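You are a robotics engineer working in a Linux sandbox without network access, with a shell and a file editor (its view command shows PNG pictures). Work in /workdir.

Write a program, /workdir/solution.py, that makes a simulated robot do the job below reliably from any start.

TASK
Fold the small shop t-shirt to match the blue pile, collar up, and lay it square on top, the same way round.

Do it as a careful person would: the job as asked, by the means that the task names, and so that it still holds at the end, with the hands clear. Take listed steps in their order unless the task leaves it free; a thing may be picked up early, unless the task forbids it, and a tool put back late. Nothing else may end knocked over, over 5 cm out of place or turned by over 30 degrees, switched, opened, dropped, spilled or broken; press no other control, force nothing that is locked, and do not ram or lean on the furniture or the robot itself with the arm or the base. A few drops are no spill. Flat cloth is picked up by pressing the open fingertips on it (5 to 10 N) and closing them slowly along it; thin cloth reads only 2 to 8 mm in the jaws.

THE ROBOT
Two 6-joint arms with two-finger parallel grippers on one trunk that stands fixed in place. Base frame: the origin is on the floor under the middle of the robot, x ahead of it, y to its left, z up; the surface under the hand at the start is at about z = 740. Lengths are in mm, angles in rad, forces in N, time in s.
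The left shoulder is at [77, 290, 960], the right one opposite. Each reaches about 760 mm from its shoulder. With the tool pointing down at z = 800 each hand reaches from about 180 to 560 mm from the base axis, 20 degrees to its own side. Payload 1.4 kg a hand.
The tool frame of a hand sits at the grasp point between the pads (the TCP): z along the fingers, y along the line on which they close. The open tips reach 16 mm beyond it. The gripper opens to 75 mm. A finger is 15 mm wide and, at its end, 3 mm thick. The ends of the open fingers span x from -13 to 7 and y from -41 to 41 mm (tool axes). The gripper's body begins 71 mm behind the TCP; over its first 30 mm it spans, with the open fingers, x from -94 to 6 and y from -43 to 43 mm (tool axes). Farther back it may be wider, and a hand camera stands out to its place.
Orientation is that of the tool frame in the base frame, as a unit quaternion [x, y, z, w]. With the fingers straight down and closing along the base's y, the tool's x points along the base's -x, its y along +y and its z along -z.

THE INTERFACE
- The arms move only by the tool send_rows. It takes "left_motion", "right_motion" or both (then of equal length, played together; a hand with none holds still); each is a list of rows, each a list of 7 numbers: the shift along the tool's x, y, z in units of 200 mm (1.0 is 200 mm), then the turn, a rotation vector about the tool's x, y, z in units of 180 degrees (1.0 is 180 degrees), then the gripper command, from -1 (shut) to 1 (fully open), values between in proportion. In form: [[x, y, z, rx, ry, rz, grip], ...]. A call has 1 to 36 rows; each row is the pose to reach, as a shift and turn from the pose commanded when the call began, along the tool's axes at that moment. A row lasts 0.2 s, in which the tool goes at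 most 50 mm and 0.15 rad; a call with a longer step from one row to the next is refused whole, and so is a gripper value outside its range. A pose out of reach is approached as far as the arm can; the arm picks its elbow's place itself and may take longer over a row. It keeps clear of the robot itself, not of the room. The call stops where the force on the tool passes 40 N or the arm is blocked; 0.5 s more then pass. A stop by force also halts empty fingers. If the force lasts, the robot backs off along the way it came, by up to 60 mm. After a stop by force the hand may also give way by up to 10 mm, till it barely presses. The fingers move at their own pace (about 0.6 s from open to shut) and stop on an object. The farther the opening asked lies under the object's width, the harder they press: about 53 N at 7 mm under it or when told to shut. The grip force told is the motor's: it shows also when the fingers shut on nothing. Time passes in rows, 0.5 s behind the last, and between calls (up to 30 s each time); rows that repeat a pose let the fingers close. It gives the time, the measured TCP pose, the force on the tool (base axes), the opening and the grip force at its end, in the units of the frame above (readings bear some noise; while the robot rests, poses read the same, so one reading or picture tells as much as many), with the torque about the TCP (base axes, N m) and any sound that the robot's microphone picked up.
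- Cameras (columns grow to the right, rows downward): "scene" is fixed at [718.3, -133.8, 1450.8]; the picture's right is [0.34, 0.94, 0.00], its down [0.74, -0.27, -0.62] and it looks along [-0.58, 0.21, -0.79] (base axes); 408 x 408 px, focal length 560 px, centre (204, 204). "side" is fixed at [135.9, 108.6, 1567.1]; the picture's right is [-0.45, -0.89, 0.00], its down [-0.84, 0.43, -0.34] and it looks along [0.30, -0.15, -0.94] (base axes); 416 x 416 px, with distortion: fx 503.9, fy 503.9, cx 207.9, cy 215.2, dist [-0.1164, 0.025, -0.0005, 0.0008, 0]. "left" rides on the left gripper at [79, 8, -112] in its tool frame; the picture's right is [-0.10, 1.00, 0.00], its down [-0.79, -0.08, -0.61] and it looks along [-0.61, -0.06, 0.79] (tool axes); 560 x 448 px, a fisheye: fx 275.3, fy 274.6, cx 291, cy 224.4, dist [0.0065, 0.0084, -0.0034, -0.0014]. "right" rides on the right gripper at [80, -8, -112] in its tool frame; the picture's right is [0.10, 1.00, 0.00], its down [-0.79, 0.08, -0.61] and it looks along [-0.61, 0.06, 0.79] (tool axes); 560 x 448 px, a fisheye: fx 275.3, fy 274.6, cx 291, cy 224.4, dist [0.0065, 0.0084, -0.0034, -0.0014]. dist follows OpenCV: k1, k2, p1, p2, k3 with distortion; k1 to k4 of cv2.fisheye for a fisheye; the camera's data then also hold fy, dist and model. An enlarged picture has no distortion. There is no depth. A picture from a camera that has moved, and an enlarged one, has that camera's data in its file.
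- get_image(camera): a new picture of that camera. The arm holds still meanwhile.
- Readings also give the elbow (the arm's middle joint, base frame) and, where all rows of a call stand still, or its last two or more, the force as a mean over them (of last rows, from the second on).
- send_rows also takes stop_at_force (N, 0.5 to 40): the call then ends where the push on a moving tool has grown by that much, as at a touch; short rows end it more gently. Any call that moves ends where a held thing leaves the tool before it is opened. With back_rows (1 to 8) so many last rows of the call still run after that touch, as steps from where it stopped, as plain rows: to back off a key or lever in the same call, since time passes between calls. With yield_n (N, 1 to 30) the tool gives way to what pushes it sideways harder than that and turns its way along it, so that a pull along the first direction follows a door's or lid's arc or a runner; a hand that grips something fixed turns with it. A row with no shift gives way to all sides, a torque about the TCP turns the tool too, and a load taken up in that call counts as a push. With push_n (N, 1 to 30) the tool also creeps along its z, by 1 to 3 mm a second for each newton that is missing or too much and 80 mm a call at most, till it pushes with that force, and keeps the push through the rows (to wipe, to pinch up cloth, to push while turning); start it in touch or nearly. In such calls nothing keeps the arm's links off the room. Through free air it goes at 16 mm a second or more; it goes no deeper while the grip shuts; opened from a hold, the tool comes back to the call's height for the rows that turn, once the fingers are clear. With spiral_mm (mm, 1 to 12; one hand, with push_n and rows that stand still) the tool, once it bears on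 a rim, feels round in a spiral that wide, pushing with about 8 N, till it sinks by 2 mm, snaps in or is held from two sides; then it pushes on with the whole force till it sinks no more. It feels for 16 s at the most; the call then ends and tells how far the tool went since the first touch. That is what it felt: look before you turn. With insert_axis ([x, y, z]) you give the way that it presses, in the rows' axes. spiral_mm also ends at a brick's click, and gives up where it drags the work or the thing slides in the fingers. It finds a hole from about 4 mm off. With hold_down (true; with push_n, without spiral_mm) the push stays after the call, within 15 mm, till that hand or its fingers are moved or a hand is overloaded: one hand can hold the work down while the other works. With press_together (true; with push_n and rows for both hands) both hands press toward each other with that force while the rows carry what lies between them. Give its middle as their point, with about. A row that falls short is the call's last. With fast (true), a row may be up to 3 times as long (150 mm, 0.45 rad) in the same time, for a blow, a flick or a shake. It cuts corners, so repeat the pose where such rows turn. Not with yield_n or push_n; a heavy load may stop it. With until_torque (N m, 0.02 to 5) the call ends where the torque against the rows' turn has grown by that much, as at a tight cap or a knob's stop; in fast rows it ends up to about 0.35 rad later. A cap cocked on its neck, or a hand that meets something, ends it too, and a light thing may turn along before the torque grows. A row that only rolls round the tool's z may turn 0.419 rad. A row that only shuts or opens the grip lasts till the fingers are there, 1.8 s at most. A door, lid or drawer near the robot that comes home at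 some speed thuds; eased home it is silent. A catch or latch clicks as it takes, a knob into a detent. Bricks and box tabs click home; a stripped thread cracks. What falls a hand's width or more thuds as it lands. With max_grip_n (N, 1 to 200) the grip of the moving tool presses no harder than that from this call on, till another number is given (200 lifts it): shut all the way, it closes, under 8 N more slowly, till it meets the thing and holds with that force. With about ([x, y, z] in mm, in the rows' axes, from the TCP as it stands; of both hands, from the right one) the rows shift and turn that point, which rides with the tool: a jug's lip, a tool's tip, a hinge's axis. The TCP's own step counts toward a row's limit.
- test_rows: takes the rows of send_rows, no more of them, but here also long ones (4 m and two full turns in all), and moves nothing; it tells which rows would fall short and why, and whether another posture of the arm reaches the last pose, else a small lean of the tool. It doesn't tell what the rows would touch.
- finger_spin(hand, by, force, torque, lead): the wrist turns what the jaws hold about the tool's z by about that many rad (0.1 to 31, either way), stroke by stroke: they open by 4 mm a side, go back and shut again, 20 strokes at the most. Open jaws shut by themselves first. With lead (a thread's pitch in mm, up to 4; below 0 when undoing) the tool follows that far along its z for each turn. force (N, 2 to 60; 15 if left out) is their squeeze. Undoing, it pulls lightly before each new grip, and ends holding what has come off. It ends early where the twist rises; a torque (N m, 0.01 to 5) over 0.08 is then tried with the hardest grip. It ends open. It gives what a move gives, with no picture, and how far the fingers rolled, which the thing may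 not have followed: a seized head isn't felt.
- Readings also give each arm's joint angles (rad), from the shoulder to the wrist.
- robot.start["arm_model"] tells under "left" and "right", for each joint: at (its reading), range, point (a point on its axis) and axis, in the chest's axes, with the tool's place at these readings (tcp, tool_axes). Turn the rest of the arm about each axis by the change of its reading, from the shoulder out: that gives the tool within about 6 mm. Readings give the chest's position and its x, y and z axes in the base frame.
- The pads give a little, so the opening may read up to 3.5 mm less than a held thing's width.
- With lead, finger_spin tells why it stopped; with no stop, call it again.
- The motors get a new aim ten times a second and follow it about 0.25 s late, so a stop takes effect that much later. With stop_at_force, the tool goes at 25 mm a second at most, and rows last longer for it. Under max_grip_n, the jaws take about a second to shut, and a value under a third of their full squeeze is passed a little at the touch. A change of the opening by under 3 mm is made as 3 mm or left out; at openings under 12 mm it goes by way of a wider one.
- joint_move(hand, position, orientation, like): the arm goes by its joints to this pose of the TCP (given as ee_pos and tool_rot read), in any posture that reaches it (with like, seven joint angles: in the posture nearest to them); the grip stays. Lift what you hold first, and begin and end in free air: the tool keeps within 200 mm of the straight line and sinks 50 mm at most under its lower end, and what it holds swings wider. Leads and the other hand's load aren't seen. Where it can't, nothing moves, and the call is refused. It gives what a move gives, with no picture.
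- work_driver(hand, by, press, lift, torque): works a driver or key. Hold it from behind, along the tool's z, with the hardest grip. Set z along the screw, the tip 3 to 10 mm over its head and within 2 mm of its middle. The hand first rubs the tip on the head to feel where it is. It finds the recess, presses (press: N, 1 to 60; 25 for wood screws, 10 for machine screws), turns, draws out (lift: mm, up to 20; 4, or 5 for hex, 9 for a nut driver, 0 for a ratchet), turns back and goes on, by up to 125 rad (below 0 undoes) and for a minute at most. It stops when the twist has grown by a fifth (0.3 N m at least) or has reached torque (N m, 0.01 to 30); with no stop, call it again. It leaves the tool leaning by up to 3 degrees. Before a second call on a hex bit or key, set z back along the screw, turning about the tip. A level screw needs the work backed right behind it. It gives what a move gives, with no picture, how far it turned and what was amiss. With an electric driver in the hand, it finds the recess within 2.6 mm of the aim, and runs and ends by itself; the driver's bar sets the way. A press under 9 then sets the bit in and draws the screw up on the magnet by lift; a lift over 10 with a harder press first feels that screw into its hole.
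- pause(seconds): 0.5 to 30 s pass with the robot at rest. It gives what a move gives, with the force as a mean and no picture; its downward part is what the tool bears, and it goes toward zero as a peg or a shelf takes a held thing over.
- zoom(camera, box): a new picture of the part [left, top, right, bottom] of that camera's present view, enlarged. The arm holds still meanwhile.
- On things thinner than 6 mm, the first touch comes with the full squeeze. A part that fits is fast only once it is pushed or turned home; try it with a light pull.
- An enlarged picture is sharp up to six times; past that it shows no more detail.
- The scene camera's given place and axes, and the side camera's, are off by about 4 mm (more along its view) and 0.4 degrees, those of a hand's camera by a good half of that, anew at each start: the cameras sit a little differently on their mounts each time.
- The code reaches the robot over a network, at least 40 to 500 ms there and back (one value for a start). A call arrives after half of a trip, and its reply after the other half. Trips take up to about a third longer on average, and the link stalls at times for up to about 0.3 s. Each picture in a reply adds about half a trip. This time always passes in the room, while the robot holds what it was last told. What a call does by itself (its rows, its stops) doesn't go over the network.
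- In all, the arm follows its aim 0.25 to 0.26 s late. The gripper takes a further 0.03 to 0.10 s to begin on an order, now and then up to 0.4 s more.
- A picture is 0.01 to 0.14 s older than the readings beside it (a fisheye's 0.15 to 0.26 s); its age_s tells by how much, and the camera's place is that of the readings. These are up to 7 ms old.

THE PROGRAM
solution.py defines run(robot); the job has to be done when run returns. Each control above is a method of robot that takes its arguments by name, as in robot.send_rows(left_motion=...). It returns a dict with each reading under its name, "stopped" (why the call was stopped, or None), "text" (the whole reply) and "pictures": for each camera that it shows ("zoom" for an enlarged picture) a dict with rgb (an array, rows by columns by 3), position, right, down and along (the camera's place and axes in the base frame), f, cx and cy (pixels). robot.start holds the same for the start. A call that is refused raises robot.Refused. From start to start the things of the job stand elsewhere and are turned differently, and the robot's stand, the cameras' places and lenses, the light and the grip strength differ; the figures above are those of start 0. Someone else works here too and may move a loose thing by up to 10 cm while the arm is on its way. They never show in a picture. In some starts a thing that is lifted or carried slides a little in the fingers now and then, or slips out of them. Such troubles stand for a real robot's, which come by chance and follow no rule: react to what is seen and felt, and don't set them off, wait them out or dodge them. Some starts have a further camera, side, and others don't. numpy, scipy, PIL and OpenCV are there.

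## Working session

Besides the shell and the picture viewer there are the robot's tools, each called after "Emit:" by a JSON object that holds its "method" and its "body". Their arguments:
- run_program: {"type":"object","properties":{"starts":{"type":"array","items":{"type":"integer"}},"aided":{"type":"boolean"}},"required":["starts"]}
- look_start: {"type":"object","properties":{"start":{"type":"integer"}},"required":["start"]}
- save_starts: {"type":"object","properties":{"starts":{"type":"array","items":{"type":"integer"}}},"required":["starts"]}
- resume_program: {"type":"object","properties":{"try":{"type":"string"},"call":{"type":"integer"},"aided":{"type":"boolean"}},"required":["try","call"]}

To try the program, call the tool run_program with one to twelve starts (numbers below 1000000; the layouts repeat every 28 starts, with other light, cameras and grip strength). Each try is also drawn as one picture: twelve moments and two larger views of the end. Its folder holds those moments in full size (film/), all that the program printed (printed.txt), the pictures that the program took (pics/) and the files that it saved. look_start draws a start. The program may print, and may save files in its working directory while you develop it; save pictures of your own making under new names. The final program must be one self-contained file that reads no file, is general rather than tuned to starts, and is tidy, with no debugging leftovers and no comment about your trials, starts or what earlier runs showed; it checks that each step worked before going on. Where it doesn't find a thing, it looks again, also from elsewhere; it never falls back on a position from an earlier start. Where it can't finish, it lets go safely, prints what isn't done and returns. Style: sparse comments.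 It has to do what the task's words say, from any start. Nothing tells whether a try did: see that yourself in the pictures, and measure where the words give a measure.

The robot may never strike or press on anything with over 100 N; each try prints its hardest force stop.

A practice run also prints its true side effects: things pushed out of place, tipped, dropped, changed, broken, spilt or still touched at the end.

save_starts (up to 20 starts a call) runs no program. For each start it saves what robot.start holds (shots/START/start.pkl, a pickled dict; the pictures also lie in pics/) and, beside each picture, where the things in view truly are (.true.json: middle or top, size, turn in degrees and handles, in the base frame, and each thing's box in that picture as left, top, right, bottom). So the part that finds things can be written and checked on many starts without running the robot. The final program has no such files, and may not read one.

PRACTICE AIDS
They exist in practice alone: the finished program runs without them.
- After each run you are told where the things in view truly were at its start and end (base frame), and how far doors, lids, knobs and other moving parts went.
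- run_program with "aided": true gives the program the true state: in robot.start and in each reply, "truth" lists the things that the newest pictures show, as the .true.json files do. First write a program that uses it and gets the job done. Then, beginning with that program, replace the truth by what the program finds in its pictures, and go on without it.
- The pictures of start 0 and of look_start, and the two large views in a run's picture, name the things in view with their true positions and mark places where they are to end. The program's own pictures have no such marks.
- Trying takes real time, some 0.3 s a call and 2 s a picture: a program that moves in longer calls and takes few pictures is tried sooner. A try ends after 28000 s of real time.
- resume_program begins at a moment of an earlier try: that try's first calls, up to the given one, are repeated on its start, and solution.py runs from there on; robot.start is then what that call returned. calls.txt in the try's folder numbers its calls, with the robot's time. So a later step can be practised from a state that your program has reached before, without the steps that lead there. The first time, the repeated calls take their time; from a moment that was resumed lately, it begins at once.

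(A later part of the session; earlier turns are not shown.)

```bash
cd /workdir && cat src/d_job.py
```

```text
# Half the shirt's outline with the hem's corner folded in, and with the whole side folded in.
TUCKED = np.array([(0, 98), (277, 152), (257, 186), (350, 265), (440, 164), (490, 70), (503, 56), (490, 35), (485, 0)], float)
STRIP = np.array([(0, 100), (250, 105), (470, 105), (490, 70), (503, 56), (490, 35), (485, 0)], float)
FOLDED = (226, 204)
PILE_TOP = TABLE + 41
# In the folded shirt's frame: the point that trails right behind the grip when it is towed.
DRAG = np.array([-14.0, 45.0])

T = dict(corner=(25, 168), corner_to=(25, 48), sleeve=(347, 249), sleeve_to=(378, -35), sleeve_apex=110, sleeve_yaw=25,
         shoulder=464, span=66, inset=32, land=51, sweep=55, lean=33, aim=(4, -2), spots=(-55, -40, -25, -10, 5, 20),
         climb=880, drop=((130, 858, 12), (85, 838, 12), (45, 833, 10), (12, 826, 8)), last=(19, 5), depth=22)


def strip(left, right):
    """The outline of the shirt with both sides folded in, to these distances from its middle."""
    sides = (STRIP[:, 1] > 90)[:, None] * [0, 1]
    return joined(STRIP + sides * (left - 105), STRIP + sides * (right - 105))


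class Job:
    """The steps of the job; self.shirt is the frame at the hem's middle, self.packet that of the folded shirt."""

    def __init__(self, robot):
        self.hands = Hands(robot)
        self.arms = self.hands.arms
        self.mounts = {camera: np.zeros(6) for camera in robot.start["pictures"] if camera not in HANDS}
        self.halves = self.shirt = self.packet = self.size = self.pile = self.nearest = self.hem = None

    def outline(self):
        return joined(self.halves["left"], self.halves["right"])

    def glance(self, *hands):
        return [self.hands.view(h) for h in hands] + [self.hands.view(*mount) for mount in self.mounts.items()]

    def lookout(self, hand, centre, side=None, height=935):
        arm = self.arms[hand]
        p = at_height(centre, 0) + 150 * toward(90 * SIDE[hand] if side is None else side)
        p = at_height(arm.base, height) + toward(arm.bearing(p)) * np.clip(arm.distance(p), 260, 440)
        yaw = arm.bearing(p) + np.clip(wrap(heading(centre[:2] - p[:2]) - arm.bearing(p)), -105, 105)
        return p, attitude(yaw), 75

    def look(self, centre):
        self.hands.rise(850)
        self.hands.go({h: self.lookout(h, centre) for h in HANDS}, rest=1)
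        return self.glance(*HANDS)

    def rest(self, hand):
        return np.array([320, 430 * SIDE[hand], 930]), attitude(-30 * SIDE[hand]), 75

    def alone(self, hand, goal, rest=0):
        """Move one hand to its goal and the other out of its way."""
        self.hands.rise(830)
        self.hands.go({h: goal if h == hand else self.rest(h) for h in HANDS}, rest=rest)

    def search(self, outline, guess, turns=24):
        """Look for the cloth near its last place, then round it: its rough frame, and the views."""
        centre, views = guess(*(outline.min(0) + outline.max(0)) / 2), []
        for shift in ((0, 0, 0), (-80, 150, 0), (80, -150, 0)):
            views += self.look(centre + shift)
            chart = Map(views, CLOTH, 6, self.pile.place(rectangle(290, 270)))
            frame, score = chart.search(outline, guess.angle + np.arange(-turns, turns + 1, 4))
            if score > 0.4:
                return frame, views
        raise Failed("the shirt is not to be seen")

    def find_shirt(self):
        frame, views = self.search(self.outline(), self.shirt)
        self.shirt = Edges(views, radius=2).fit(self.outline, frame, 20)[0]

    def find_packet(self):
        frame, views = self.search(rectangle(*FOLDED), self.packet, 40)
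        self.packet, self.size = Edges(views, radius=7, least_slope=-1).fit(rectangle, frame, 20, FOLDED, (20, 20))

    def refit(self, views, shape, frame, spot, within, radius=0, size=()):
        """The frame, and the size parameters of the outline shape(*size), as these views show them round the spot."""
        at = Frame(frame(*spot), frame.angle)
        edges = Edges(views, radius=radius, spot=at.origin, within=within)
        at, size = edges.fit(lambda *s: shape(*s) - spot, at, 20, size, [15] * len(size))
        frame = Frame(at(-spot[0], -spot[1]), at.angle)
        if Map(views, CLOTH + radius, 5).agreement(frame.place(shape(*size)), at.origin, within) < 0.5:
            raise Missed("the shirt is not where it was")
        return frame, size

    def survey(self):
        """Find the shirt and the pile, and calibrate arms and cameras on the shirt's outline."""
        H = self.hands
        views = [H.view(h) for h in HANDS]
        for p, yaw, tilt, roll in (((480, 150, 900), -20, 15, 20), ((400, 300, 950), 90, 0, 0),
                                   ((420, 250, 955), -5, 10, -70), ((300, 400, 930), 20, 0, -60)):
            H.go({h: (np.array(p) * [1, SIDE[h], 1], attitude(yaw * SIDE[h], tilt, roll * SIDE[h]), 20) for h in HANDS}, rest=1)
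            views += [H.view(h) for h in HANDS]
        fixed = {camera: H.view(camera) for camera in self.mounts}
        views += fixed.values()
        frame, score = Map(views, CLOTH, 10).search(Shirt(None).outline(), range(-180, 180, 5))
        if score < 0.4:
            raise Missed("no flat shirt is to be seen")
        shirt = calibrate(Shirt(frame), views, self.arms)
        self.mounts = {camera: view.extra for camera, view in fixed.items()}
        self.shirt, self.halves = shirt.frame, dict.fromkeys(HANDS, shirt.half)
        covered = self.shirt.place(self.outline())
        self.pile, score = Map(views, PILE_TOP - 6, 8, covered).search(rectangle(244, 215), range(-90, 90, 6))
        if score < 0.25:
            raise Missed("no pile is to be seen")
        self.nearest = covered[:, 0].min() - 20

    def push_along(self, spots, shift, yaw):
        """Press on the cloth with open fingers, at a spot for each hand, and slide it."""
        H = self.hands

        def pose(hand, t, z):
            p = spots[hand] + shift * t
            return at_height(p, z), self.arms[hand].stance(p, yaw)
        H.rise(830)
        H.go({h: (*pose(h, 0, 850), 50) if h in spots else self.rest(h) for h in HANDS})
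        H.go({h: pose(h, 0, CLOTH + 18) for h in spots})
        H.press(spots, 5)
        shares = np.linspace(0, 1, int(np.linalg.norm(shift) / 45) + 2)[1:]
        H.slide({h: [pose(h, t, CLOTH) for t in shares] for h in spots}, 5)

    def centre(self):
        """Bring the shirt to where both arms reach across it."""
        S, outline = self.shirt, self.outline()
        rim = S.place(np.concatenate([np.linspace(a, b, 8) for a, b in zip(outline, np.roll(outline, 1, 0))]))

        def farthest(shift):
            return max(self.arms[h].distance(S(350, -30 * SIDE[h]) + shift) for h in HANDS)

        def gap(shift):
            return np.linalg.norm(np.maximum(np.abs(self.pile.local(rim + shift[:2])) - [122, 112], 0), axis=1).min()
        if farthest(np.zeros(3)) < 645:
            return
        room = max(rim[:, 0].min() - self.nearest, 0)
        shifts = [np.array([-dx, dy, 0.0]) for dx in (0, room / 2, room) for dy in range(-160, 161, 10)]
        shift = min((s for s in shifts if gap(s) >= min(25, gap(np.zeros(3)))),
                    key=lambda s: max(farthest(s), 600) + 0.15 * np.linalg.norm(s))
        if np.linalg.norm(shift) < 25:
            return
        lead, other = HANDS if shift[1] > 0 else HANDS[::-1]
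        across = 55 * SIDE[lead] + 220 * np.sin(np.radians(S.angle)) * (S.angle * SIDE[lead] < 0)
        self.push_along({lead: S(345, 170 * SIDE[lead]), other: S(125, across)}, shift, -15 * SIDE[lead])
        self.shirt = Frame(S.origin + shift[:2], S.angle)
        self.find_shirt()

    def pinch(self, goals, force):
        H = self.hands
        H.go({h: (at_height(p - 4 * toward(self.arms[h].bearing(p)), TABLE + 20), R) for h, (p, R) in goals.items()})
        H.settle(goals)
        H.press(goals, force)
        H.close(goals)

    def carry(self, paths, speed=120, rest=0):
        self.hands.follow(paths, speed, rest)
        self.hands.check_hold(paths)

    def flip(self, hand, spot, target, apex, swing=0):
        """Pinch the flat shirt at the spot and lay that over onto the target."""
        H, arm, S = self.hands, self.arms[hand], self.shirt
        spot, target = (np.array(p) * [1, SIDE[hand]] for p in (spot, target))
        Ra = arm.stance(S(*spot), S.angle)
        self.alone(hand, (S(*spot, 850), Ra, 36))
        H.go({hand: (S(*spot, TABLE + 45), Ra)}, rest=1)
        a, b = self.refit([H.view(hand)], self.outline, S, spot, 120)[0](*spot), S(*target)
        if np.linalg.norm(a - S(*spot)) > 35:
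            raise Missed("the shirt is not where it was")
        Rb = arm.stance(b, S.angle - swing * SIDE[hand])
        self.pinch({hand: (a, Ra)}, 7)
        clearance = np.clip((arm.distance(b) - 665) / 2, 0, 30)  # far out the hand lies so flat that its body nears the table
        self.carry({hand: [(at_height(a + (b - a) * (1 - np.cos(np.pi * t)) / 2, TABLE + 6 + clearance * t + apex * abs(np.sin(np.pi * t)) ** 1.3),
                            blend(Ra, Rb, t)) for t in np.arange(1, 9) / 8]})
        p = H.aim(hand)[0]
        away = p + 25 * unit(b - a) + 8 * UP
        H.follow({hand: [(p, Rb, 40), (p + 8 * UP, Rb), (away, Rb), (at_height(away, 835), Rb)]}, 120)

    def fold_corner(self, hand):
        self.flip(hand, T["corner"], T["corner_to"], 45)
        self.halves[hand] = TUCKED

    def fold_sleeve(self, hand):
        self.flip(hand, T["sleeve"], T["sleeve_to"], T["sleeve_apex"], T["sleeve_yaw"])
        self.halves[hand] = STRIP
        self.find_shirt()

    def draw_near(self):
        """Slide the upper half toward the robot till both hands reach the shoulders from above."""
        self.hem = self.shirt.origin
        for _ in range(3):
            S = self.shirt

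            def farthest(shift):
                return max(self.arms[h].distance(S(446, 84 * SIDE[h]) + shift) for h in HANDS)
            if farthest(np.zeros(3)) < 530:
                return
            shifts = [-length * toward(S.angle) for length in range(30, 260, 10)]
            shift = min(shifts, key=lambda s: max(farthest(s), 512) + 0.2 * np.linalg.norm(s))
            spot = S(max(225, 290 - S.origin[0] - shift[0]), 0)
            self.push_along({"right": spot}, shift, self.arms["right"].bearing(spot + shift / 2))
            self.shirt = Frame(S.origin + shift[:2], S.angle)
            self.find_shoulders()
        raise Failed("the shoulders stay out of reach")

    def find_shoulders(self):
        self.shirt = self.refit(self.look(self.shirt(400, 0)), strip, self.shirt, (420, 0), 170, 2, (105, 105))[0]

    def fold_down(self):
        """Lift the shoulders and lay them over onto the hem."""
        H, S = self.hands, self.shirt

        def both(F, u, z, lean, *opening):
            return {h: (F(u, apart * SIDE[h], TABLE + z), sideways(h, F.angle, 30, lean), *opening) for h in HANDS}

        def path(*points):
            return {h: [p[h] for p in points] for h in HANDS}
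        H.rise(850)
        H.follow({h: [(S(430, 160 * SIDE[h], 880), sideways(h, S.angle, 30, 10), T["span"]),
                      (S(455, 82 * SIDE[h], 800), sideways(h, S.angle, 35))] for h in HANDS}, rest=1)
        S, widths = self.refit([H.view(h) for h in HANDS], strip, S, (446, 0), 160, 2, (105, 105))
        self.pinch({h: (S(T["shoulder"], (width - T["inset"]) * SIDE[h]), sideways(h, S.angle, 35)) for h, width in zip(HANDS, widths)}, 8)
        apart, ahead = widths.mean() - T["inset"] + 2, heading(S(446, 0)[:2] - self.hem)
        F = Frame(self.hem + toward(ahead)[:2] * max(0, 262 + 1.6 * abs(ahead) - self.hem[0]), ahead)
        u, land = F.local(S(T["shoulder"], 0))[0], T["land"]
        self.carry(path(both(F, u + 5, 60, 15), both(F, max(u + 20, (u + 320) / 2), 150, 25), both(F, 332, 228, 35), both(F, 328, 203, 30)), rest=1)
        F = self.refit(self.glance(*HANDS), strip, F, (0, 0), 170, 2, (105, 105))[0]
        self.carry(path(both(F, 262, 208, 20), both(F, 207, 198, 10), both(F, 157, 150, 5)), rest=1)
        F = self.refit(self.glance(*HANDS), strip, F, (0, 0), 170, 2, (105, 105))[0]
        self.carry(path(both(F, land + 62, 90, 0), both(F, land + 18, 43, 0), both(F, land, 18, 0)), rest=1)
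        H.follow(path(both(F, land, 18, 0, 30), both(F, land - T["sweep"], 20, -5), both(F, land - T["sweep"] - 7, 110, -5)), 120)
        self.packet = Frame(F(116, 0), F.angle + 180)

    def find_pile(self):
        H, views = self.hands, []
        for side in (110, 180, -90):
            self.alone("right", self.lookout("right", self.pile(0, 0), side, 930), rest=1)
            views.append(H.view("right"))
        frame, score = Map(views, PILE_TOP - 6, 6, self.packet.place(rectangle(290, 270))).search(rectangle(244, 215), range(-90, 90, 4))
        edges = Edges(views, PILE_TOP - 15, 6, 0.2)
        frame = edges.fit(rectangle, frame, 30, FOLDED, (3, 3))[0]
        mark = print_place(views, frame, PILE_TOP - 2)
        if score < 0.3 or mark is None:
            raise Missed("the pile is not to be seen")
        frame = Frame(frame.origin, frame.angle + 90 * round(wrap(heading(-mark)) / 90))
        self.pile = edges.fit(rectangle, frame, 30, FOLDED, (3, 3))[0]

    def tow(self, start, grip):
        """The frames that the packet passes when towed by the grip from start onto the pile, and the cost of that way."""
        P, t, trail = Frame(self.pile(*T["aim"]), self.pile.angle), np.linspace(0, 1, 21), unit(DRAG - grip)
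        axle = grip + 132 * trail
        span = np.linalg.norm(P(*axle) - start(*axle))
        knots = np.array([start(*axle), start(*axle - 0.3 * span * trail), P(*axle + 0.35 * span * trail), P(*axle)])[:, :2]
        axles = np.c_[(1 - t) ** 3, 3 * t * (1 - t) ** 2, 3 * t * t * (1 - t), t ** 3] @ knots
        angles = wrap(heading((np.c_[(1 - t) ** 2, 2 * t * (1 - t), t * t] @ np.diff(knots, axis=0)).T) + 180 - heading(trail))
        way = [Frame(Frame(p, angle)(*-axle), angle) for p, angle in zip(axles, angles)]
        bend = np.abs(np.diff(angles)) / np.linalg.norm(np.diff(axles, axis=0), axis=1)
        near = [F.place(rectangle(*self.size))[:, 0].min() for F in way]
        over = min(self.nearest, near[-1] - 15) - min(near)
        far = max(self.arms["right"].distance(F(*grip)) for F in way) - 540
        return way, (np.max(bend * (1 + t[1:])) / 0.3) ** 2 + (max(over, 0) / 15) ** 2 + (max(far, 0) / 15) ** 2

    def towing_spot(self, start):
        """The cost of towing the packet from start, and where along its side it is then best taken."""
        return min((self.tow(start, np.array([u, -68]))[1] + ((u + 20) / 60) ** 2, u) for u in T["spots"])

    def turn_round(self):
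        """Press on the packet with both hands and turn it, stroke by stroke, till it is set to be towed to the pile."""
        H = self.hands
        self.find_packet()
        y = max(self.pile.origin[1] + 430, -60)
        stages = [Frame((x, y), angle) for x in (400, 430, 460, 490) for angle in range(-24, 19, 6)]
        stage = min(stages, key=lambda F: self.towing_spot(F)[0] + ((F.origin[0] - 420) / 120) ** 2)
        for _ in range(7):
            K = self.packet
            missing = wrap(stage.angle - K.angle)
            if abs(missing) < 14 and K.origin[0] > 360:
                return
            strokes = np.ceil(abs(missing) / 64)
            by = missing / strokes + np.clip(missing / 4, -8, 8)
            shift = stage(0, 0) - K(0, 0)
            shift = unit(shift) * min(np.linalg.norm(shift), 45)
            radius = min((self.size / 2 - 32) / np.abs(toward(90 - by / 2 - K.angle)[:2]).clip(0.01))

            def pose(hand, t, z):
                a = 90 + by * (t - 0.5)
                p = K(0, 0) + shift * t + SIDE[hand] * (radius + 5 * min(1, 3 * t)) * toward(a)
                return at_height(p, z), attitude(a - 90, (p[0] - 385) / 10, lean=-15 * SIDE[hand])
            H.follow({h: [(*pose(h, 0, 850), 0), pose(h, 0, TABLE + 28)] for h in HANDS})
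            H.settle(HANDS)
            H.press(HANDS, 6)
            H.slide({h: [pose(h, t, CLOTH) for t in np.arange(1, 6) / 5] for h in HANDS}, 6)
            self.packet = Frame(K(0, 0) + shift, K.angle + missing / strokes)
            self.find_packet()
        raise Failed("the folded shirt does not turn")

    def scoop(self, hand):
        """Slip one finger under the packet's right side and shut the other on it; where it is then held, in its frame."""
        H, spot = self.hands, self.towing_spot(self.packet)[1]

        def before(z):
            R = attitude(self.packet.angle + 4, lean=T["lean"])
            return self.packet(spot, -self.size[1] / 2 - 10, TABLE + z) + 25.5 * R[:, 1], R, 48

        def far_side():
            return Edges(self.glance("left"), radius=7).reach(Frame(K.origin, K.angle + 90), (-80, 80), 60, 170)
        self.alone(hand, before(110))
        H.go({hand: before(50)}, rest=1)
        self.packet, self.size = self.refit([H.view(hand)], rectangle, self.packet, (-30, -100), 170, 7, self.size)
        K = self.packet
        lay = far_side()
        log("  before", measure(H.robot.truth["shirt"])[1], H.robot.truth["shirt"]["centre"])
        H.go({hand: before(12)})
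        H.settle([hand])
        H.press([hand], 3, 10, 14)
        H.skim(hand, toward(K.angle + 90), T["depth"])
        H.close([hand], -9 * UP, least=5.2)
        pushed = far_side()
        log("  after", measure(H.robot.truth["shirt"])[1], H.robot.truth["shirt"]["centre"])
        log("  grip", K.local(H.tip(hand)[0]).round(), "size", self.size, "far side", lay, pushed)
        return K.local(H.tip(hand)[0]) - [0, 0 if None in (lay, pushed) else pushed - lay]

    def stack(self):
        """Take the packet by its side and draw it up onto the pile."""
        H, hand = self.hands, "right"
        grip = self.scoop(hand)
        P, way = self.pile, self.tow(self.packet, grip)[0]
        places = np.array([F(*grip) for F in way])
        left = np.r_[np.cumsum(np.linalg.norm(np.diff(places, axis=0), axis=1)[::-1])[::-1], 0]
        profile = np.array([(0, PILE_TOP + T["last"][0], T["last"][1]), *T["drop"][::-1], (180, T["climb"], 15), (250, T["climb"] - 15, 22), (330, 800, 30)])

        def pose(back):
            z, lean = (np.interp(back, profile[:, 0], column) for column in profile.T[1:])
            x, y, angle = (np.interp(-back, -left, column) for column in (*places.T[:2], [F.angle for F in way]))
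            return self.arms[hand].easy(np.array([x, y, z]), angle, lean)
        self.carry({hand: [pose(back) for back in (*np.arange(left[0] - 15, 270, -50), 250)]}, rest=1)
        H.view(hand)
        for back in (215, 180, *profile[len(T["drop"])::-1, 0]):
            H.creep(hand, *pose(back))
        H.settle([hand])
        H.check_hold([hand])
        H.view(hand)
        p, R = H.tip(hand)
        away = p + 50 * toward(P.angle - 90)
        H.send({hand: [(H.command[hand], 30)] * 2})
        H.follow({hand: [self.arms[hand].easy(away, P.angle), (*self.arms[hand].easy(away + 90 * UP, P.angle), 50)]}, 100)

    def pat(self):
        """Pat out the ruck that towing leaves between the grip and the fold."""
        P = self.pile
        spots = [(u, -45) for u in (0, -27, -54, -81)] + [(u, 45) for u in (-10, -37, -64, -91)]
        self.hands.follow({"right": [(*self.arms["right"].easy(P(u, v, PILE_TOP + z), P.angle), 45)
                                     for u, v in spots for z in (62, 62, 5, 5, 62)]}, 150)

    def spread(self):
        H, P, arm = self.hands, self.pile, self.arms["right"]
        for u, v in ((-35, -20), (-55, 25), (-62, 68)):
            p = P(u, v, PILE_TOP + 62)
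            R = attitude(arm.bearing(p), np.clip((arm.distance(p) - 360) / 10, -18, 0), P.angle - 55 - arm.bearing(p))
            H.follow({"right": [(p, R, 38), (p - 28 * UP, R)]})
            H.settle(["right"])
            H.press(["right"], 4, 16, 16)
            H.send({"right": [(H.command["right"], w) for w in (46, 54, 62, 70, 70)]})
            H.go({"right": (p, R)})

    def check(self):
        for side in (-90, 180, 110):
            self.alone("right", self.lookout("right", self.pile(0, 0), side, 940), rest=1)
            self.hands.view("right")

    def clear(self):
        """Let go and lift both hands."""
        H = self.hands
        H.send({h: [(H.command[h], max(H.opening[h], 40))] * 3 for h in HANDS})
        H.rise(880)
        for hand in HANDS:
            H.reset(hand)

    def steps(self):
        """Each step's name, the step, and how to get its bearings again after a miss."""
        sides = [(f"fold the {hand} {part} in", partial(step, hand), self.find_shirt)
                 for hand in HANDS[::-1] for part, step in (("side", self.fold_corner), ("sleeve", self.fold_sleeve))]
        return [("find the shirt and the pile", self.survey, lambda: None),
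                ("bring the shirt into reach", self.centre, self.find_shirt),
                *sides,
                ("draw the shoulders near", self.draw_near, self.find_shirt),
                ("fold the shirt in half", self.fold_down, self.find_shoulders),
                ("find the pile's collar", self.find_pile, lambda: None),
                ("turn the shirt round", self.turn_round, lambda: None),
                ("lay it on the pile", self.stack, self.find_packet),
                ("check it", self.check, lambda: None),
                ("smooth it", getattr(self, T["smooth"][0]), lambda: None),
                ("check it", self.check, lambda: None),
                ("smooth it", getattr(self, T["smooth"][1]), lambda: None),
                ("check it", self.check, lambda: None)]

    def attempt(self, step, recover):
        for tried in range(3):
            try:
                if tried:
                    self.clear()
                    recover()
                return step()
            except Missed as miss:
                reason = miss
        raise reason
```

```bash
cd /workdir && cat src/dbg.py src/f1.py src/g2.py build.py sum.sh tab.py st.py
```

```text
import os, pickle, time, traceback
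np.set_printoptions(precision=1, suppress=True, linewidth=170)
T0 = time.time(); LOGF = open("log.txt", "w"); REC = []; TAG = ["start"]
def log(*a): print(*a, file=LOGF, flush=True)
def variant():
    if "VAR" in os.environ: return int(os.environ["VAR"])
    return int(os.path.basename(os.getcwd())[:3]) - int(open("/workdir/base.txt").read())
def start_number(): return int(os.getcwd().split("start")[1]) if "start" in os.getcwd() else 0
class Spy:
    def __init__(s, r): s.r = r; s.start = r.start; s.Refused = r.Refused; s.n = 0; s.truth = {}; s.note(r.start)
    def note(s, o):
        for t in o.get("truth") or []:
            s.truth["shirt" if "small" in t["name"] else "pile%d" % (t["centre"][2] > 760)] = t
    def __getattr__(s, name):
        def call(**k):
            o = getattr(s.r, name)(**k); s.n += 1
            if o.get("pictures"): s.note(o)
            if o.get("stopped"): log("  !!", s.n, o["stopped"][:200])
            ex = [l for l in o["text"].split("\n") if l and not l.startswith(("left_", "right_", "time_s", "chest", "stopped", "taken", "pictures", "stops so far")) and "joints allow" not in l]
            if ex and name != "get_image": log("  >>", s.n, ex)
            return o
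        return call
def fr(F): return None if F is None else f"({F.origin[0]:.0f},{F.origin[1]:.0f})@{F.angle:.1f}"
def show(H, tag, hs=HANDS):
    for h in hs:
        p, R = H.tip(h); g, G = H.aim(h); c = H.arms[h].tip(H.command[h])[0]
        log(f"  {tag} #{H.robot.n} t={H.state['time_s']:.0f}/{time.time()-T0:.0f} {h[0]} tip={p.round()} err={(p-g).round()} cmd={(c-p).round()} rerr={np.degrees(turn_between(G,R)).round()} F={np.array(H.state[h+'_contact_force']).round()} w={H.width(h)}")
def after(cls, name, f):
    old = getattr(cls, name)
    def new(s, *a, **k):
        try: r = old(s, *a, **k)
        except Exception as e: f(s, e, *a); raise
        f(s, r, *a); return r
    setattr(cls, name, new)
def _view(H, v, cam, *_):
    if isinstance(v, Exception): return
    REC.append(dict(tag=TAG[0], cam=cam, picture={**v.picture, "rgb": cv2.imencode(".jpg", v.picture["rgb"], [1, 95])[1]}, view=v, n=H.robot.n, truth=dict(H.robot.truth)))
def dump():
    pickle.dump([{**{k: x for k, x in r.items() if k != "view"}, "position": r["view"].position, "axes": r["view"].axes} for r in REC], open("rec.pkl", "wb"))
after(Hands, "view", _view)
after(Hands, "press", lambda H, r, hs, *a: show(H, f"press {r or ''}", hs))
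after(Job, "clear", lambda J, r: log("  CLEAR", r or ""))
after(Hands, "creep", lambda H, r, h, *a: log("  creep", (H.tip(h)[0] - H.aim(h)[0]).round(), r or ""))
_mi = Missed.__init__
def _init(s, *a): _mi(s, *a); log("  MISSED", str(a[0])[:120])
Missed.__init__ = _init
after(Hands, "settle", lambda H, r, hs, *a: TAG[0] == "10" and show(H, "settle", hs))
after(Hands, "close", lambda H, r, hs, *a: show(H, f"close {r or ''}", hs))
after(Hands, "slide", lambda H, r, p, *a: log("  slide", [(p[h][-1][0][:2].round(), (H.aim(h)[0] - p[h][-1][0])[:2].round()) for h in p]))
after(Job, "carry", lambda J, r, p, *a: show(J.hands, "carry", p))
after(Job, "refit", lambda J, r, v, o, F, spot, *a: log(f"  refit pic{len(REC)}", spot, F(*spot)[:2].round(), "->", r if isinstance(r, Exception) else f"{F.local(r[0](*spot)).round()-spot} {r[0].angle-F.angle:.1f} {r[1].round()}"))
after(Map, "agreement", lambda M, r, *a: log(f"  agree {r:.2f}"))
after(Map, "search", lambda M, r, *a: log(f"  search {fr(r[0])} {r[1]:.2f}"))
after(Job, "find_packet", lambda J, r: log(f"  packet pic{len(REC)}", fr(J.packet), J.size))
_leg = Hands.leg
def leg(arm, start, tip, R, opening=None):
    s = arm.strain(np.array(tip, float), R)
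    if s > 6: log("  strain", round(s, 1), np.array(tip).round(), "q", np.degrees(arm.solve(np.array(tip, float), R)).round())
    return _leg(arm, start, tip, R, opening)
Hands.leg = staticmethod(leg)
def save_state(J, k):
    pickle.dump(dict(n=J.hands.robot.n, err={h: J.arms[h].error for h in HANDS}, hands={a: getattr(J.hands, a) for a in ("command", "goal", "opening")},
                     job={a: (("F", x.origin, x.angle) if isinstance(x, Frame) else x) for a, x in J.__dict__.items() if a not in ("hands", "arms")}), open(f"state{k}.pkl", "wb"))
    if k == 0: pickle.dump(J.hands.robot.start, open("start.pkl", "wb"))
def load_state(robot, run, k):
    spy = Spy(robot); spy.start = {**pickle.load(open(f"/workdir/runs/{run}/start.pkl", "rb")), **{a: x for a, x in robot.start.items() if a != "pictures"}}
    J = Job(spy); d = pickle.load(open(f"/workdir/runs/{run}/state{k}.pkl", "rb"))
    for h in HANDS: J.arms[h].error = d["err"][h]
    J.hands.__dict__.update(d["hands"])
    J.__dict__.update({a: Frame(*x[1:]) if isinstance(x, tuple) and x[0] == "F" else x for a, x in d["job"].items()})
    return J
def play(J, first=0, last=99):
    for k, (name, step, recover) in enumerate(J.steps()):
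        if not first <= k <= last: continue
        TAG[0] = f"{k}"; log(f"== {k} {name}")
        try: J.attempt(step, recover)
        except Exception as e:
            log("FAILED", traceback.format_exc()[-400:]); print("failed", name, repr(e))
            TAG[0] = "fail"; J.glance(*HANDS); J.clear(); J.look(J.hands.tip("left")[0] * [1, 0, 1]); dump(); return
        log(f"-- {k} call {J.hands.robot.n} t={J.hands.state['time_s']:.0f}/{time.time()-T0:.0f} pics {len(REC)} shirt", fr(J.shirt), "packet", fr(J.packet), "pile", fr(J.pile))
        t = J.hands.robot.truth.get("shirt")
        if t and 3 <= k <= 5: log("   truth", t["top_z"], J.shirt.local(np.array(t["own_corners"] + [t["neck"]])).round().ravel())
        if t and k in (11, 13, 15): log("   FINAL", final(J.hands.robot.truth))
        save_state(J, k); dump()
def measure(t):
    """Truth of a folded shirt in its own frame."""
    c = np.array(t["corners"])[:, :2]; neck = np.array(t["neck"][:2]); mid = c.mean(0)
    m = (c + np.roll(c, -1, 0)) / 2; k = np.linalg.norm(m - neck, axis=1).argmin()
    a = heading(m[k] - m[k - 2]); F = Frame(mid, a)
    return F, f"true {fr(F)} size {np.linalg.norm(m[k]-m[k-2]):.0f}x{np.linalg.norm(m[k-1]-m[k-3]):.0f} neck {F.local(neck).round()} hem {F.local(np.array(t['own_corners'])[:2]).round().ravel()} z {t['centre'][2]:.0f} top {t['top_z']:.0f}"
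after(Job, "find_packet", lambda J, r: "shirt" in J.hands.robot.truth and log("  ", measure(J.hands.robot.truth["shirt"])[1]))

def final(tr):
    t, p = tr["shirt"], tr["pile1"]; P = Frame(p["centre"], p["yaw"] + 90); F, txt = measure(t); c = P.local(np.array(t["corners"]))
    return f"pile {fr(P)} off {P.local(F.origin).round()} turn {wrap(F.angle - P.angle):.0f} u {c[:,0].min():.0f}..{c[:,0].max():.0f} v {c[:,1].min():.0f}..{c[:,1].max():.0f} {txt}"

def run(robot):
    k = [0, 1, 2, 3, 5, 7, 8, 14, 15, 18, 19, 22].index(start_number() % 28) if start_number() else variant()
    T.update(smooth=[("pat", "spread"), ("spread", "pat")][k % 2])
    T.update([dict(inset=25, shoulder=459, span=64, land=55), dict(inset=38, shoulder=467, span=68, land=49)][k // 2 % 2])
    log(T["smooth"][0], T["inset"])
    play(Job(Spy(robot)))

def run(robot):
    J = load_state(robot, "043_start509", 6); H = J.hands
    H.command = {h: H.joints(h) for h in HANDS}; H.goal = dict(H.command); H.opening = dict.fromkeys(HANDS, 0)
    F = Frame((294, 49), 7.5)
    def snap(tag):
        TAG[0] = tag; H.view("left"); H.view("scene"); show(H, tag); t = H.robot.truth.get("shirt"); log("   ", measure(t)[1])
    def both(u, out, z, lean, *w): return {h: (F(u, (71 + out) * SIDE[h], TABLE + z), sideways(h, F.angle, 30, lean), *w) for h in HANDS}
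    def path(*points): return {h: [p[h] for p in points] for h in HANDS}
    z, lean, out = [(38, 10, 5), (46, 10, 5), (36, -5, 0)][variant() % 3]
    H.follow(path(both(55, 0, 18, 0, 30), both(55, 28, 75, 0), both(115, out, 75, lean, 0), both(115, out, z, lean)), 120); H.settle(HANDS); snap("mid")
    H.follow(path(both(20, out, z, lean), both(-15, out + 10, z + 3, 0)), 120); snap("swept")
    H.follow(path(both(-15, 50, 110, -10)), 120); snap("up")
    dump()
import sys
# usage: build.py part part ...
open('solution.py','w').write(''.join(open(f'src/{f}.py').read() for f in ['a_base','b_view','c_hands','d_job','dbg']+sys.argv[1:]))
date; for d in runs/$1_*; do echo "${d##*t} $(head -1 $d/log.txt) $(grep -h '  grip' $d/log.txt | cut -c3-19)"; grep -h FINAL $d/log.txt | sed 's/.*off/    off/; s/true[^ ]* [^ ]*//; s/hem.*z/z/'; grep -h -E 'MISSED|FAILED|>>' $d/log.txt | grep -v 'left the tool' | cut -c1-120; done
import re,glob,sys,numpy as np
for run in sys.argv[1:]:
  for d in sorted(glob.glob(f'runs/{run}_*')):
    t=open(d+'/log.txt').read()
    if 'FINAL' not in t: print(d,'no final'); continue
    tr=re.findall(r'true \((-?\d+),(-?\d+)\)@(-?[\d.]+) size (\d+)x(\d+)',t)
    g=re.findall(r'grip \[ *(-?\d+)\.? +(-?\d+)',t)
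    f=re.search(r'FINAL pile \((-?\d+),(-?\d+)\)@(-?[\d.]+) off \[ *(-?\d+)\.? +(-?\d+)\.?\] turn (-?\d+)',t).groups()
    b=tr[-3] if 'before' in t else tr[-2]
    x,y,a=map(float,b[:3]); px,py,pa=map(float,f[:3])
    line=np.degrees(np.arctan2(y-py,x-px))-90
    print(d[-3:],'L%-2d'%(int(d[-3:])%28),t.split('\n')[0][:14],'first',tr[0][3]+'x'+tr[0][4],'before',b[3]+'x'+b[4],'end',tr[-1][3]+'x'+tr[-1][4],'d',int(tr[-1][3])-int(b[3]),int(tr[-1][4])-int(b[4]),'| dist %.0f start %.0f line %.0f pile %.0f'%(np.hypot(x-px,y-py),a,line,pa),'grip',g[-1] if g else '', 'off',f[3:],'top',t.split('top ')[-1][:3])
# st.py RUN stage [starts]: overhead mosaics of a stage for all starts of a run
from ov import *
run,stage=sys.argv[1:3]; ims=[]; cols=4
for d in sorted(glob.glob(f'/workdir/runs/{run}_*')):
    n=d.split('start')[1]
    if sys.argv[3:] and n not in sys.argv[3:]: continue
    R=pickle.load(open(d+'/rec.pkl','rb')); name=os.path.basename(d)
    def of(tag): return [r for r in R if r['tag']==str(tag)]
    def hands(rs): return [load(r) for r in rs if r['cam'] in HANDS]
    try:
      if stage=='strip':
        im=orth(hands(of(5))[-2:],state(name,5)['shirt'],748,(-25,525,-140,140),1.0); cols=6
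      elif stage=='side':
        im=orth(hands(of(3))[-1:],state(name,3)['shirt'],748,(-25,525,-140,140),1.0); cols=6
      elif stage=='packet':
        im=orth(hands(of(9))[:2],state(name,7)['packet'],760,(-160,160,-150,150),.8)
      elif stage=='turned':
        im=orth(hands(of(9))[-2:],state(name,9)['packet'],760,(-160,160,-150,150),.8)
      elif stage[:3]=='end':
        p=R[-1]['truth']['pile1'] if 'pile1' in R[-1]['truth'] else None
        F=Frame(p['centre'],p['yaw']+90) if p else state(name,8)['pile']
        im=orth(hands(of(stage[3:] or 11)),F,795,(-170,170,-170,170),.85,0)
        cv2.rectangle(im,(int((170-107.5)/.85),int((170-122)/.85)),(int((170+107.5)/.85),int((170+122)/.85)),(0,255,255),1)
      else:
        tag,k=stage.split(':'); im=raw(of(tag)[int(k)],330)
    except Exception as e: print(n,repr(e)); im=np.zeros((50,50,3),np.uint8)
    ims.append(label(im,f'{n} L{int(n)%28} '+open(d+'/log.txt').readline().strip()[:40]))
sheet(ims,cols)
```

```bash
cd /workdir && python3 tab.py 043; sh sum.sh 043; cat ov.py dry.py dryall.sh; cat runs/043_start504/printed.txt | head -30; ls runs/043_start504
```

```text
504 L0  pat 25 first 225x209 before 218x201 end 218x199 d 0 -2 | dist 30 start 35 line 86 pile 25 grip ('-58', '-73') off ('-26', '14', '10') top 814
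505 L1  spread 25 first 227x200 before 206x203 end 206x203 d 0 0 | dist 21 start 26 line -267 pile 20 grip ('-36', '-67') off ('-20', '7', '6') top 821
506 L2  pat 38 first 221x210 before 212x195 end 212x196 d 0 1 | dist 24 start 42 line 73 pile 29 grip ('-50', '-63') off ('-17', '17', '13') top 824
507 L3  spread 38 first 222x206 before 199x225 end 201x226 d 2 1 | dist 11 start -23 line 15 pile -25 grip ('20', '-69') off ('-7', '9', '2') top 809
509 L5  pat 25 first 204x221 before 209x216 end 206x220 d -3 4 | dist 31 start 24 line 52 pile 9 grip ('-27', '-73') off ('-21', '22', '15') top 823
511 L7  spread 25 first 215x212 before 208x217 end 208x218 d 0 1 | dist 5 start 5 line 11 pile 8 grip ('-11', '-61') off ('-0', '5', '-3') top 821
512 L8  pat 38 first 226x202 before 202x225 end 203x225 d 1 0 | dist 13 start 2 line 51 pile 4 grip ('-8', '-70') off ('-9', '8', '-2') top 818
518 L14 spread 38 first 227x210 before 200x219 end 201x221 d 1 2 | dist 16 start 34 line -230 pile 29 grip ('-38', '-48') off ('-15', '-3', '4') top 824
519 L15 pat 25 first 222x187 before 221x191 end 218x196 d -3 5 | dist 8 start -23 line 83 pile -24 grip ('1', '-63') off ('-8', '-3', '1') top 819
522 L18 spread 25 first 215x210 before 210x181 end 211x179 d 1 -2 | dist 31 start 30 line 53 pile 15 grip ('-36', '-66') off ('-19', '24', '15') top 822
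523 L19 pat 38 first 233x215 before 191x223 end 194x225 d 3 2 | dist 9 start -26 line -103 pile -18 grip ('20', '-83') off ('9', '1', '-8') top 835
526 L22 spread 38 first 204x229 before 210x208 end 211x209 d 1 1 | dist 9 start -16 line -21 pile -19 grip ('-13', '-65') off ('0', '9', '3') top 829
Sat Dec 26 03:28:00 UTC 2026
504 pat 25 grip [-58. -73.] 
    off [-26.  14.] turn 10 u -149..86 v -106..131  size 218x201 neck [109. -16.] z 792 top 819
    off [-27.  14.] turn 9 u -150..87 v -105..130  size 219x201 neck [109. -15.] z 791 top 816
    off [-26.  15.] turn 8 u -148..87 v -103..125  size 218x199 neck [108.  -9.] z 791 top 814
505 spread 25 grip [-36. -67.] 
    off [-20.   7.] turn 6 u -130..92 v -104..121  size 206x203 neck [110.  -8.] z 795 top 826
    off [-18.   7.] turn 6 u -127..95 v -103..120  size 206x203 neck [109.  -9.] z 795 top 822
    off [-19.   7.] turn 6 u -129..95 v -103..120  size 206x203 neck [109.  -9.] z 794 top 821
506 pat 38 grip [-50. -63.] 
    off [-17.  17.] turn 13 u -137..92 v -108..133  size 212x195 neck [ 98. -29.] z 795 top 830
    off [-17.  17.] turn 13 u -139..92 v -108..132  size 214x195 neck [ 96. -27.] z 793 top 827
    off [-17.  18.] turn 11 u -139..92 v -107..129  size 212x196 neck [ 99. -19.] z 793 top 824
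  MISSED the fingers have no hold of the cloth
507 spread 38 grip [ 20. -69.] 
    off [-7.  9.] turn 2 u -112..97 v -106..131  size 199x225 neck [114.  -7.] z 792 top 814
    off [-8.  9.] turn 2 u -108..95 v -106..130  size 199x225 neck [114.  -8.] z 791 top 812
    off [-8.  9.] turn 2 u -109..95 v -106..131  size 201x226 neck [115.  -8.] z 791 top 809
509 pat 25 grip [-27. -73.] 
    off [-21.  22.] turn 15 u -136..99 v -104..161  size 209x216 neck [126.   4.] z 791 top 822
    off [-20.  25.] turn 14 u -130..99 v -104..162  size 205x221 neck [124.   5.] z 791 top 821
    off [-17.  27.] turn 13 u -126..100 v -101..164  size 206x220 neck [123.   6.] z 790 top 823
511 spread 25 grip [-11. -61.] 
    off [-0.  5.] turn -3 u -112..117 v -111..114  size 208x217 neck [111. -18.] z 795 top 823
    off [0. 5.] turn -3 u -114..117 v -111..117  size 208x218 neck [110. -19.] z 795 top 822
    off [0. 5.] turn -3 u -114..117 v -111..117  size 208x218 neck [110. -19.] z 794 top 821
512 pat 38 grip [ -8. -70.] 
    off [-9.  8.] turn -2 u -113..102 v -113..121  size 202x225 neck [103. -20.] z 794 top 817
    off [-10.   8.] turn -2 u -115..102 v -112..121  size 204x224 neck [102. -20.] z 793 top 819
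    off [-10.   9.] turn -1 u -114..100 v -110..123  size 203x225 neck [103. -20.] z 793 top 818
518 spread 38 grip [-38. -48.] 
    off [-15.  -3.] turn 4 u -123..96 v -115..125  size 200x219 neck [104. -12.] z 796 top 830
    off [-14.  -2.] turn 4 u -122..96 v -116..126  size 199x220 neck [105. -13.] z 796 top 829
    off [-14.  -2.] turn 4 u -123..96 v -115..126  size 201x221 neck [106. -13.] z 794 top 824
519 pat 25 grip [  1. -63.] 
    off [-8. -3.] turn 1 u -123..107 v -100..97  size 221x191 neck [108.   1.] z 795 top 821
    off [-11.  -5.] turn 0 u -124..99 v -105..97  size 220x195 neck [111.   5.] z 794 top 819
    off [-9. -4.] turn 0 u -119..100 v -104..97  size 218x196 neck [109.   4.] z 794 top 819
522 spread 25 grip [-36. -66.] 
    off [-19.  24.] turn 15 u -133..86 v -107..127  size 210x181 neck [107. -31.] z 795 top 826
    off [-17.  25.] turn 14 u -130..87 v -105..124  size 210x179 neck [110. -28.] z 794 top 824
    off [-17.  25.] turn 13 u -130..88 v -104..124  size 211x179 neck [110. -27.] z 793 top 822
523 pat 38 grip [ 20. -83.] 
    off [9. 1.] turn -8 u -97..132 v -132..116  size 191x223 neck [ 89. -19.] z 795 top 833
    off [ 8. -0.] turn -7 u -97..132 v -133..116  size 192x225 neck [ 90. -18.] z 794 top 831
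    off [7. 1.] turn -6 u -98..132 v -127..117  size 194x225 neck [ 90. -21.] z 794 top 835
526 spread 38 grip [-13. -65.] 
    off [0. 9.] turn 3 u -107..116 v -102..117  size 210x208 neck [ 85. -38.] z 795 top 831
    off [ 1. 10.] turn 4 u -107..115 v -104..119  size 210x208 neck [ 86. -37.] z 794 top 829
    off [0. 9.] turn 4 u -108..115 v -104..119  size 211x209 neck [ 85. -38.] z 794 top 829
import pickle,sys,glob,os
exec(open('/workdir/src/a_base.py').read()+open('/workdir/src/b_view.py').read())
from tile import tile
np.set_printoptions(precision=1,suppress=True,linewidth=170)
def load(r):
    p=dict(r['picture'])
    if p['rgb'].ndim<3: p['rgb']=cv2.imdecode(p['rgb'],1)
    v=View(p); v.position,v.axes=r['position'],r['axes']; return v
def rec(d): return pickle.load(open(sorted(glob.glob(f'/workdir/runs/{d}'))[-1]+'/rec.pkl','rb'))
def label(im,t): cv2.putText(im,t,(4,14),0,.45,(0,0,0),3); cv2.putText(im,t,(4,14),0,.45,(255,255,255),1); return im
def orth(vs,F,z,box,res,grid=50):
    """Mosaic of views on plane z in frame F; box=(u0,u1,v0,v1), u up."""
    U,V=np.meshgrid(np.arange(box[1],box[0],-res),np.arange(box[3],box[2],-res),indexing='ij')
    P=np.dstack([F.place(np.dstack([U,V])),np.full(U.shape,z)]); out=np.zeros(U.shape+(3,),np.uint8); best=np.zeros(U.shape)
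    for v in vs:
        s=P-v.position; w=s[...,2]**2/(s**2).sum(2)**2*v.picture['f']**2
        ok=v.sample(np.float32(v.blue|v.wood|v.pale),P)>.3
        im=v.sample(v.picture['rgb'],P); w=w*(ok+.01)*(im.sum(2)>0)
        g=np.median(v.picture['rgb'][v.blue>0],0) if v.blue.any() else np.array([60,90,130])
        im=np.uint8(np.clip(im*(np.array([65,100,150])/g),0,255))
        out[w>best]=im[w>best]; best=np.maximum(w,best)
    out=out[:,:,::-1].copy()
    if grid:
      for x in range(-1000,1000,grid):
        for y in range(-1000,1000,grid): cv2.circle(out,(int((box[3]-y)/res),int((box[1]-x)/res)),1,(0,255,255) if y else (0,0,255),-1)
    return out
def sheet(ims,c,out='/workdir/v/t.png'):
    H=max(i.shape[0] for i in ims); W=max(i.shape[1] for i in ims)
    ims=[cv2.copyMakeBorder(i,0,H-i.shape[0],0,W-i.shape[1]+2,cv2.BORDER_CONSTANT) for i in ims]
    while len(ims)%c: ims.append(ims[0]*0)
    cv2.imwrite(out,np.vstack([np.hstack(ims[i:i+c]) for i in range(0,len(ims),c)]))
def raw(r,H):
    im=load(r).picture['rgb'][:,:,::-1]; s=H/im.shape[0]; return cv2.resize(im,None,fx=s,fy=s,interpolation=cv2.INTER_AREA)
def state(d,k):
    j=pickle.load(open(sorted(glob.glob(f'/workdir/runs/{d}'))[-1]+f'/state{k}.pkl','rb'))['job']
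    return {a:Frame(*x[1:]) if isinstance(x,tuple) and x[0]=='F' else x for a,x in j.items()}
if __name__=='__main__':
    # ov.py cols H RUN:i,j ... (raw pictures, 1-based)
    ims=[]
    for a in sys.argv[3:]:
        d,ks=a.split(':'); R=rec(d)
        for k in ks.split(','):
            r=R[int(k)-1 if int(k)>0 else int(k)]; ims.append(label(raw(r,int(sys.argv[2])),f"{d[-8:]} {k} s{r['tag']} {r['cam']}"))
    sheet(ims,int(sys.argv[1]))
# kinematic dry run: python3 dry.py START [VAR]
import sys,os,pickle,runpy,numpy as np
from scipy.spatial.transform import Rotation as Rot
os.makedirs(f'/tmp/dry{sys.argv[1]}',exist_ok=True); os.chdir(f'/tmp/dry{sys.argv[1]}')
os.environ["VAR"]=sys.argv[2] if len(sys.argv)>2 else "0"
G=runpy.run_path('/workdir/solution.py')
s0=pickle.load(open(f'/workdir/shots/{sys.argv[1]}/start.pkl','rb'))
BODY=np.array([[x,y,z] for x in(-94,6) for y in(-55,55) for z in(-71,-101)]+[[95,y,z] for y in(-20,20) for z in(-100,-130)]+[[x,y,-190] for x in(-84,-4) for y in(-40,40)],float)
class R:
    class Refused(Exception): pass
    def __init__(s):
        s.start=s0; s.arms={h:G['Arm'](h,s0) for h in G['HANDS']}; s.t=0
        s.q={h:np.array(s0[h+'_joint angles'])[G['JOINTS']] for h in s.arms}; s.w={h:75 for h in s.arms}
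    def send_rows(s,**k):
        txt=[]
        base={h:s.arms[h].forward(s.q[h])[:2] for h in s.arms}
        n=len(k.get('left_motion') or k.get('right_motion')); assert n<=36
        for i in range(n):
          pts={}
          for h,a in s.arms.items():
            if h+'_motion' in k:
                r=np.array(k[h+'_motion'][i]); P,Q=base[h]; p,q=P+Q@r[:3]*200,Q@G['turn'](r[3:6]*np.pi)
                p0,q0=a.forward(s.q[h])[:2]
                if np.linalg.norm(p-p0)>50 or np.linalg.norm(G['turn_between'](q0,q))>.15: raise s.Refused(f'step {p-p0} {G["turn_between"](q0,q)}')
                s.q[h]=a.solve(p+q@G['TIP'],q,s.q[h]); s.w[h]=(r[6]+1)*37.5
            P,Q,_,J=a.forward(s.q[h]); B=np.vstack([P+BODY@Q.T]); pts[h]=np.vstack([B,J[3:]])
            if B[:,2].min()<752: txt.append(f'LOW {h} {B[:,2].min():.0f}')
            if np.linalg.norm((P+Q@[80,0,-112])[:2]-a.base)<120: txt.append(f'BASE {h} {np.linalg.norm((P+Q@[80,0,-112])[:2]-a.base):.0f}')
            if ((B[:,0]<168)&(B[:,2]<862)).any(): txt.append(f'BEAM {h}')
          d=np.linalg.norm(pts['left'][:,None]-pts['right'],axis=2).min()
          if d<35 and len(k)>1 and 'push_n' not in k: txt.append(f'NEAR {d:.0f}')
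        s.t+=.2*n+.6
        o=dict(stopped=None,text='\n'.join(txt[:1]+txt[-1:]),time_s=s.t)
        for h,a in s.arms.items():
            p,r,_=a.tip(s.q[h]); floor=744+abs(r[2,1])*s.w[h]/2; q=s.q[h] if p[2]>floor else a.solve(np.r_[p[:2],floor],r,s.q[h])
            o[h+'_joint angles']=np.insert(q,2,0).tolist(); o[h+'_width']=max(s.w[h],6.5); o[h+'_contact_force']=[0,0,max(0,(floor-p[2])*.7)]
        return o
    def joint_move(s,hand,**k): return s.send_rows(**{hand+'_motion':[[0,0,0,0,0,0,0]]})
    def get_image(s,camera): return dict(pictures={camera:s0['pictures'][camera]},text='')
J=G['Job']; Frame=G['Frame']; log=G['log']
import json
th=json.load(open(f'/workdir/shots/{sys.argv[1]}/pics/000_scene.true.json'))['things']
L=pickle.load(open('/workdir/layouts.pkl','rb'))[int(sys.argv[1])%28]
def survey(s):
    s.shirt=Frame(L['hem'],L['A']); s.pile=Frame(L['pile'],L['P']); s.halves=dict.fromkeys(G['HANDS'],G['Shirt'].TYPICAL); s.nearest=s.shirt.place(s.outline())[:,0].min()-20
J.survey=survey
J.find_shirt=lambda s:s.look(s.shirt(250,0))
def fp(s): s.look(s.packet(0,0)); s.size=np.array([230,212.])
J.find_packet=fp
J.refit=lambda s,v,o,F,sp,w,r=0,size=():(F,np.array(size,float))
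def fpile(s):
    for side in (110,180,-90): s.alone("right", s.lookout("right", s.pile(0, 0), side, 930))
J.find_pile=fpile
class V:
    picture=dict(rgb=np.zeros((2,2,3),np.uint8)); position=axes=0
G['Hands'].view=lambda *a:V()
G['Edges'].__init__=lambda *a,**k:None; G['Edges'].reach=lambda *a:100
G['Spy'].note=lambda s,o:s.truth.update(shirt=dict(corners=[[0,0,0],[1,0,0],[1,1,0],[0,1,0]],neck=[0,0,0],own_corners=[[0,0,0]]*4,centre=[0,0,0],top_z=0),pile1=dict(centre=[0,0],yaw=0))
G['after'](J,'stack',lambda s,r:log('  TOW',G['fr'](s.packet),np.round(s.towing_spot(s.packet),1),np.round([F.angle for F in s.tow(s.packet,np.array([s.towing_spot(s.packet)[1],-68]))[0][::2]])))
try: G['run'](R())
finally: print(open('log.txt').read())
cat /tmp/ls | tr ' ' '\n' | xargs -P2 -I{} sh -c 'python3 dry.py {} > /tmp/dry{}.txt 2>&1'; for s in $(cat /tmp/ls); do awk -v s=$s '/^==/{k=$2} />>|strain|FAILED|Error/{print s, k, $0}' /tmp/dry$s.txt | cut -c1-90 | awk '!($3=="strain" && $4<21)' | head -6; done
calls.txt
film
film.png
log.txt
pics
printed.txt
rec.pkl
solution.py
start.pkl
state0.pkl
state1.pkl
state10.pkl
state11.pkl
state12.pkl
state13.pkl
state14.pkl
state15.pkl
state2.pkl
state3.pkl
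state4.pkl
state5.pkl
state6.pkl
state7.pkl
state8.pkl
state9.pkl
```

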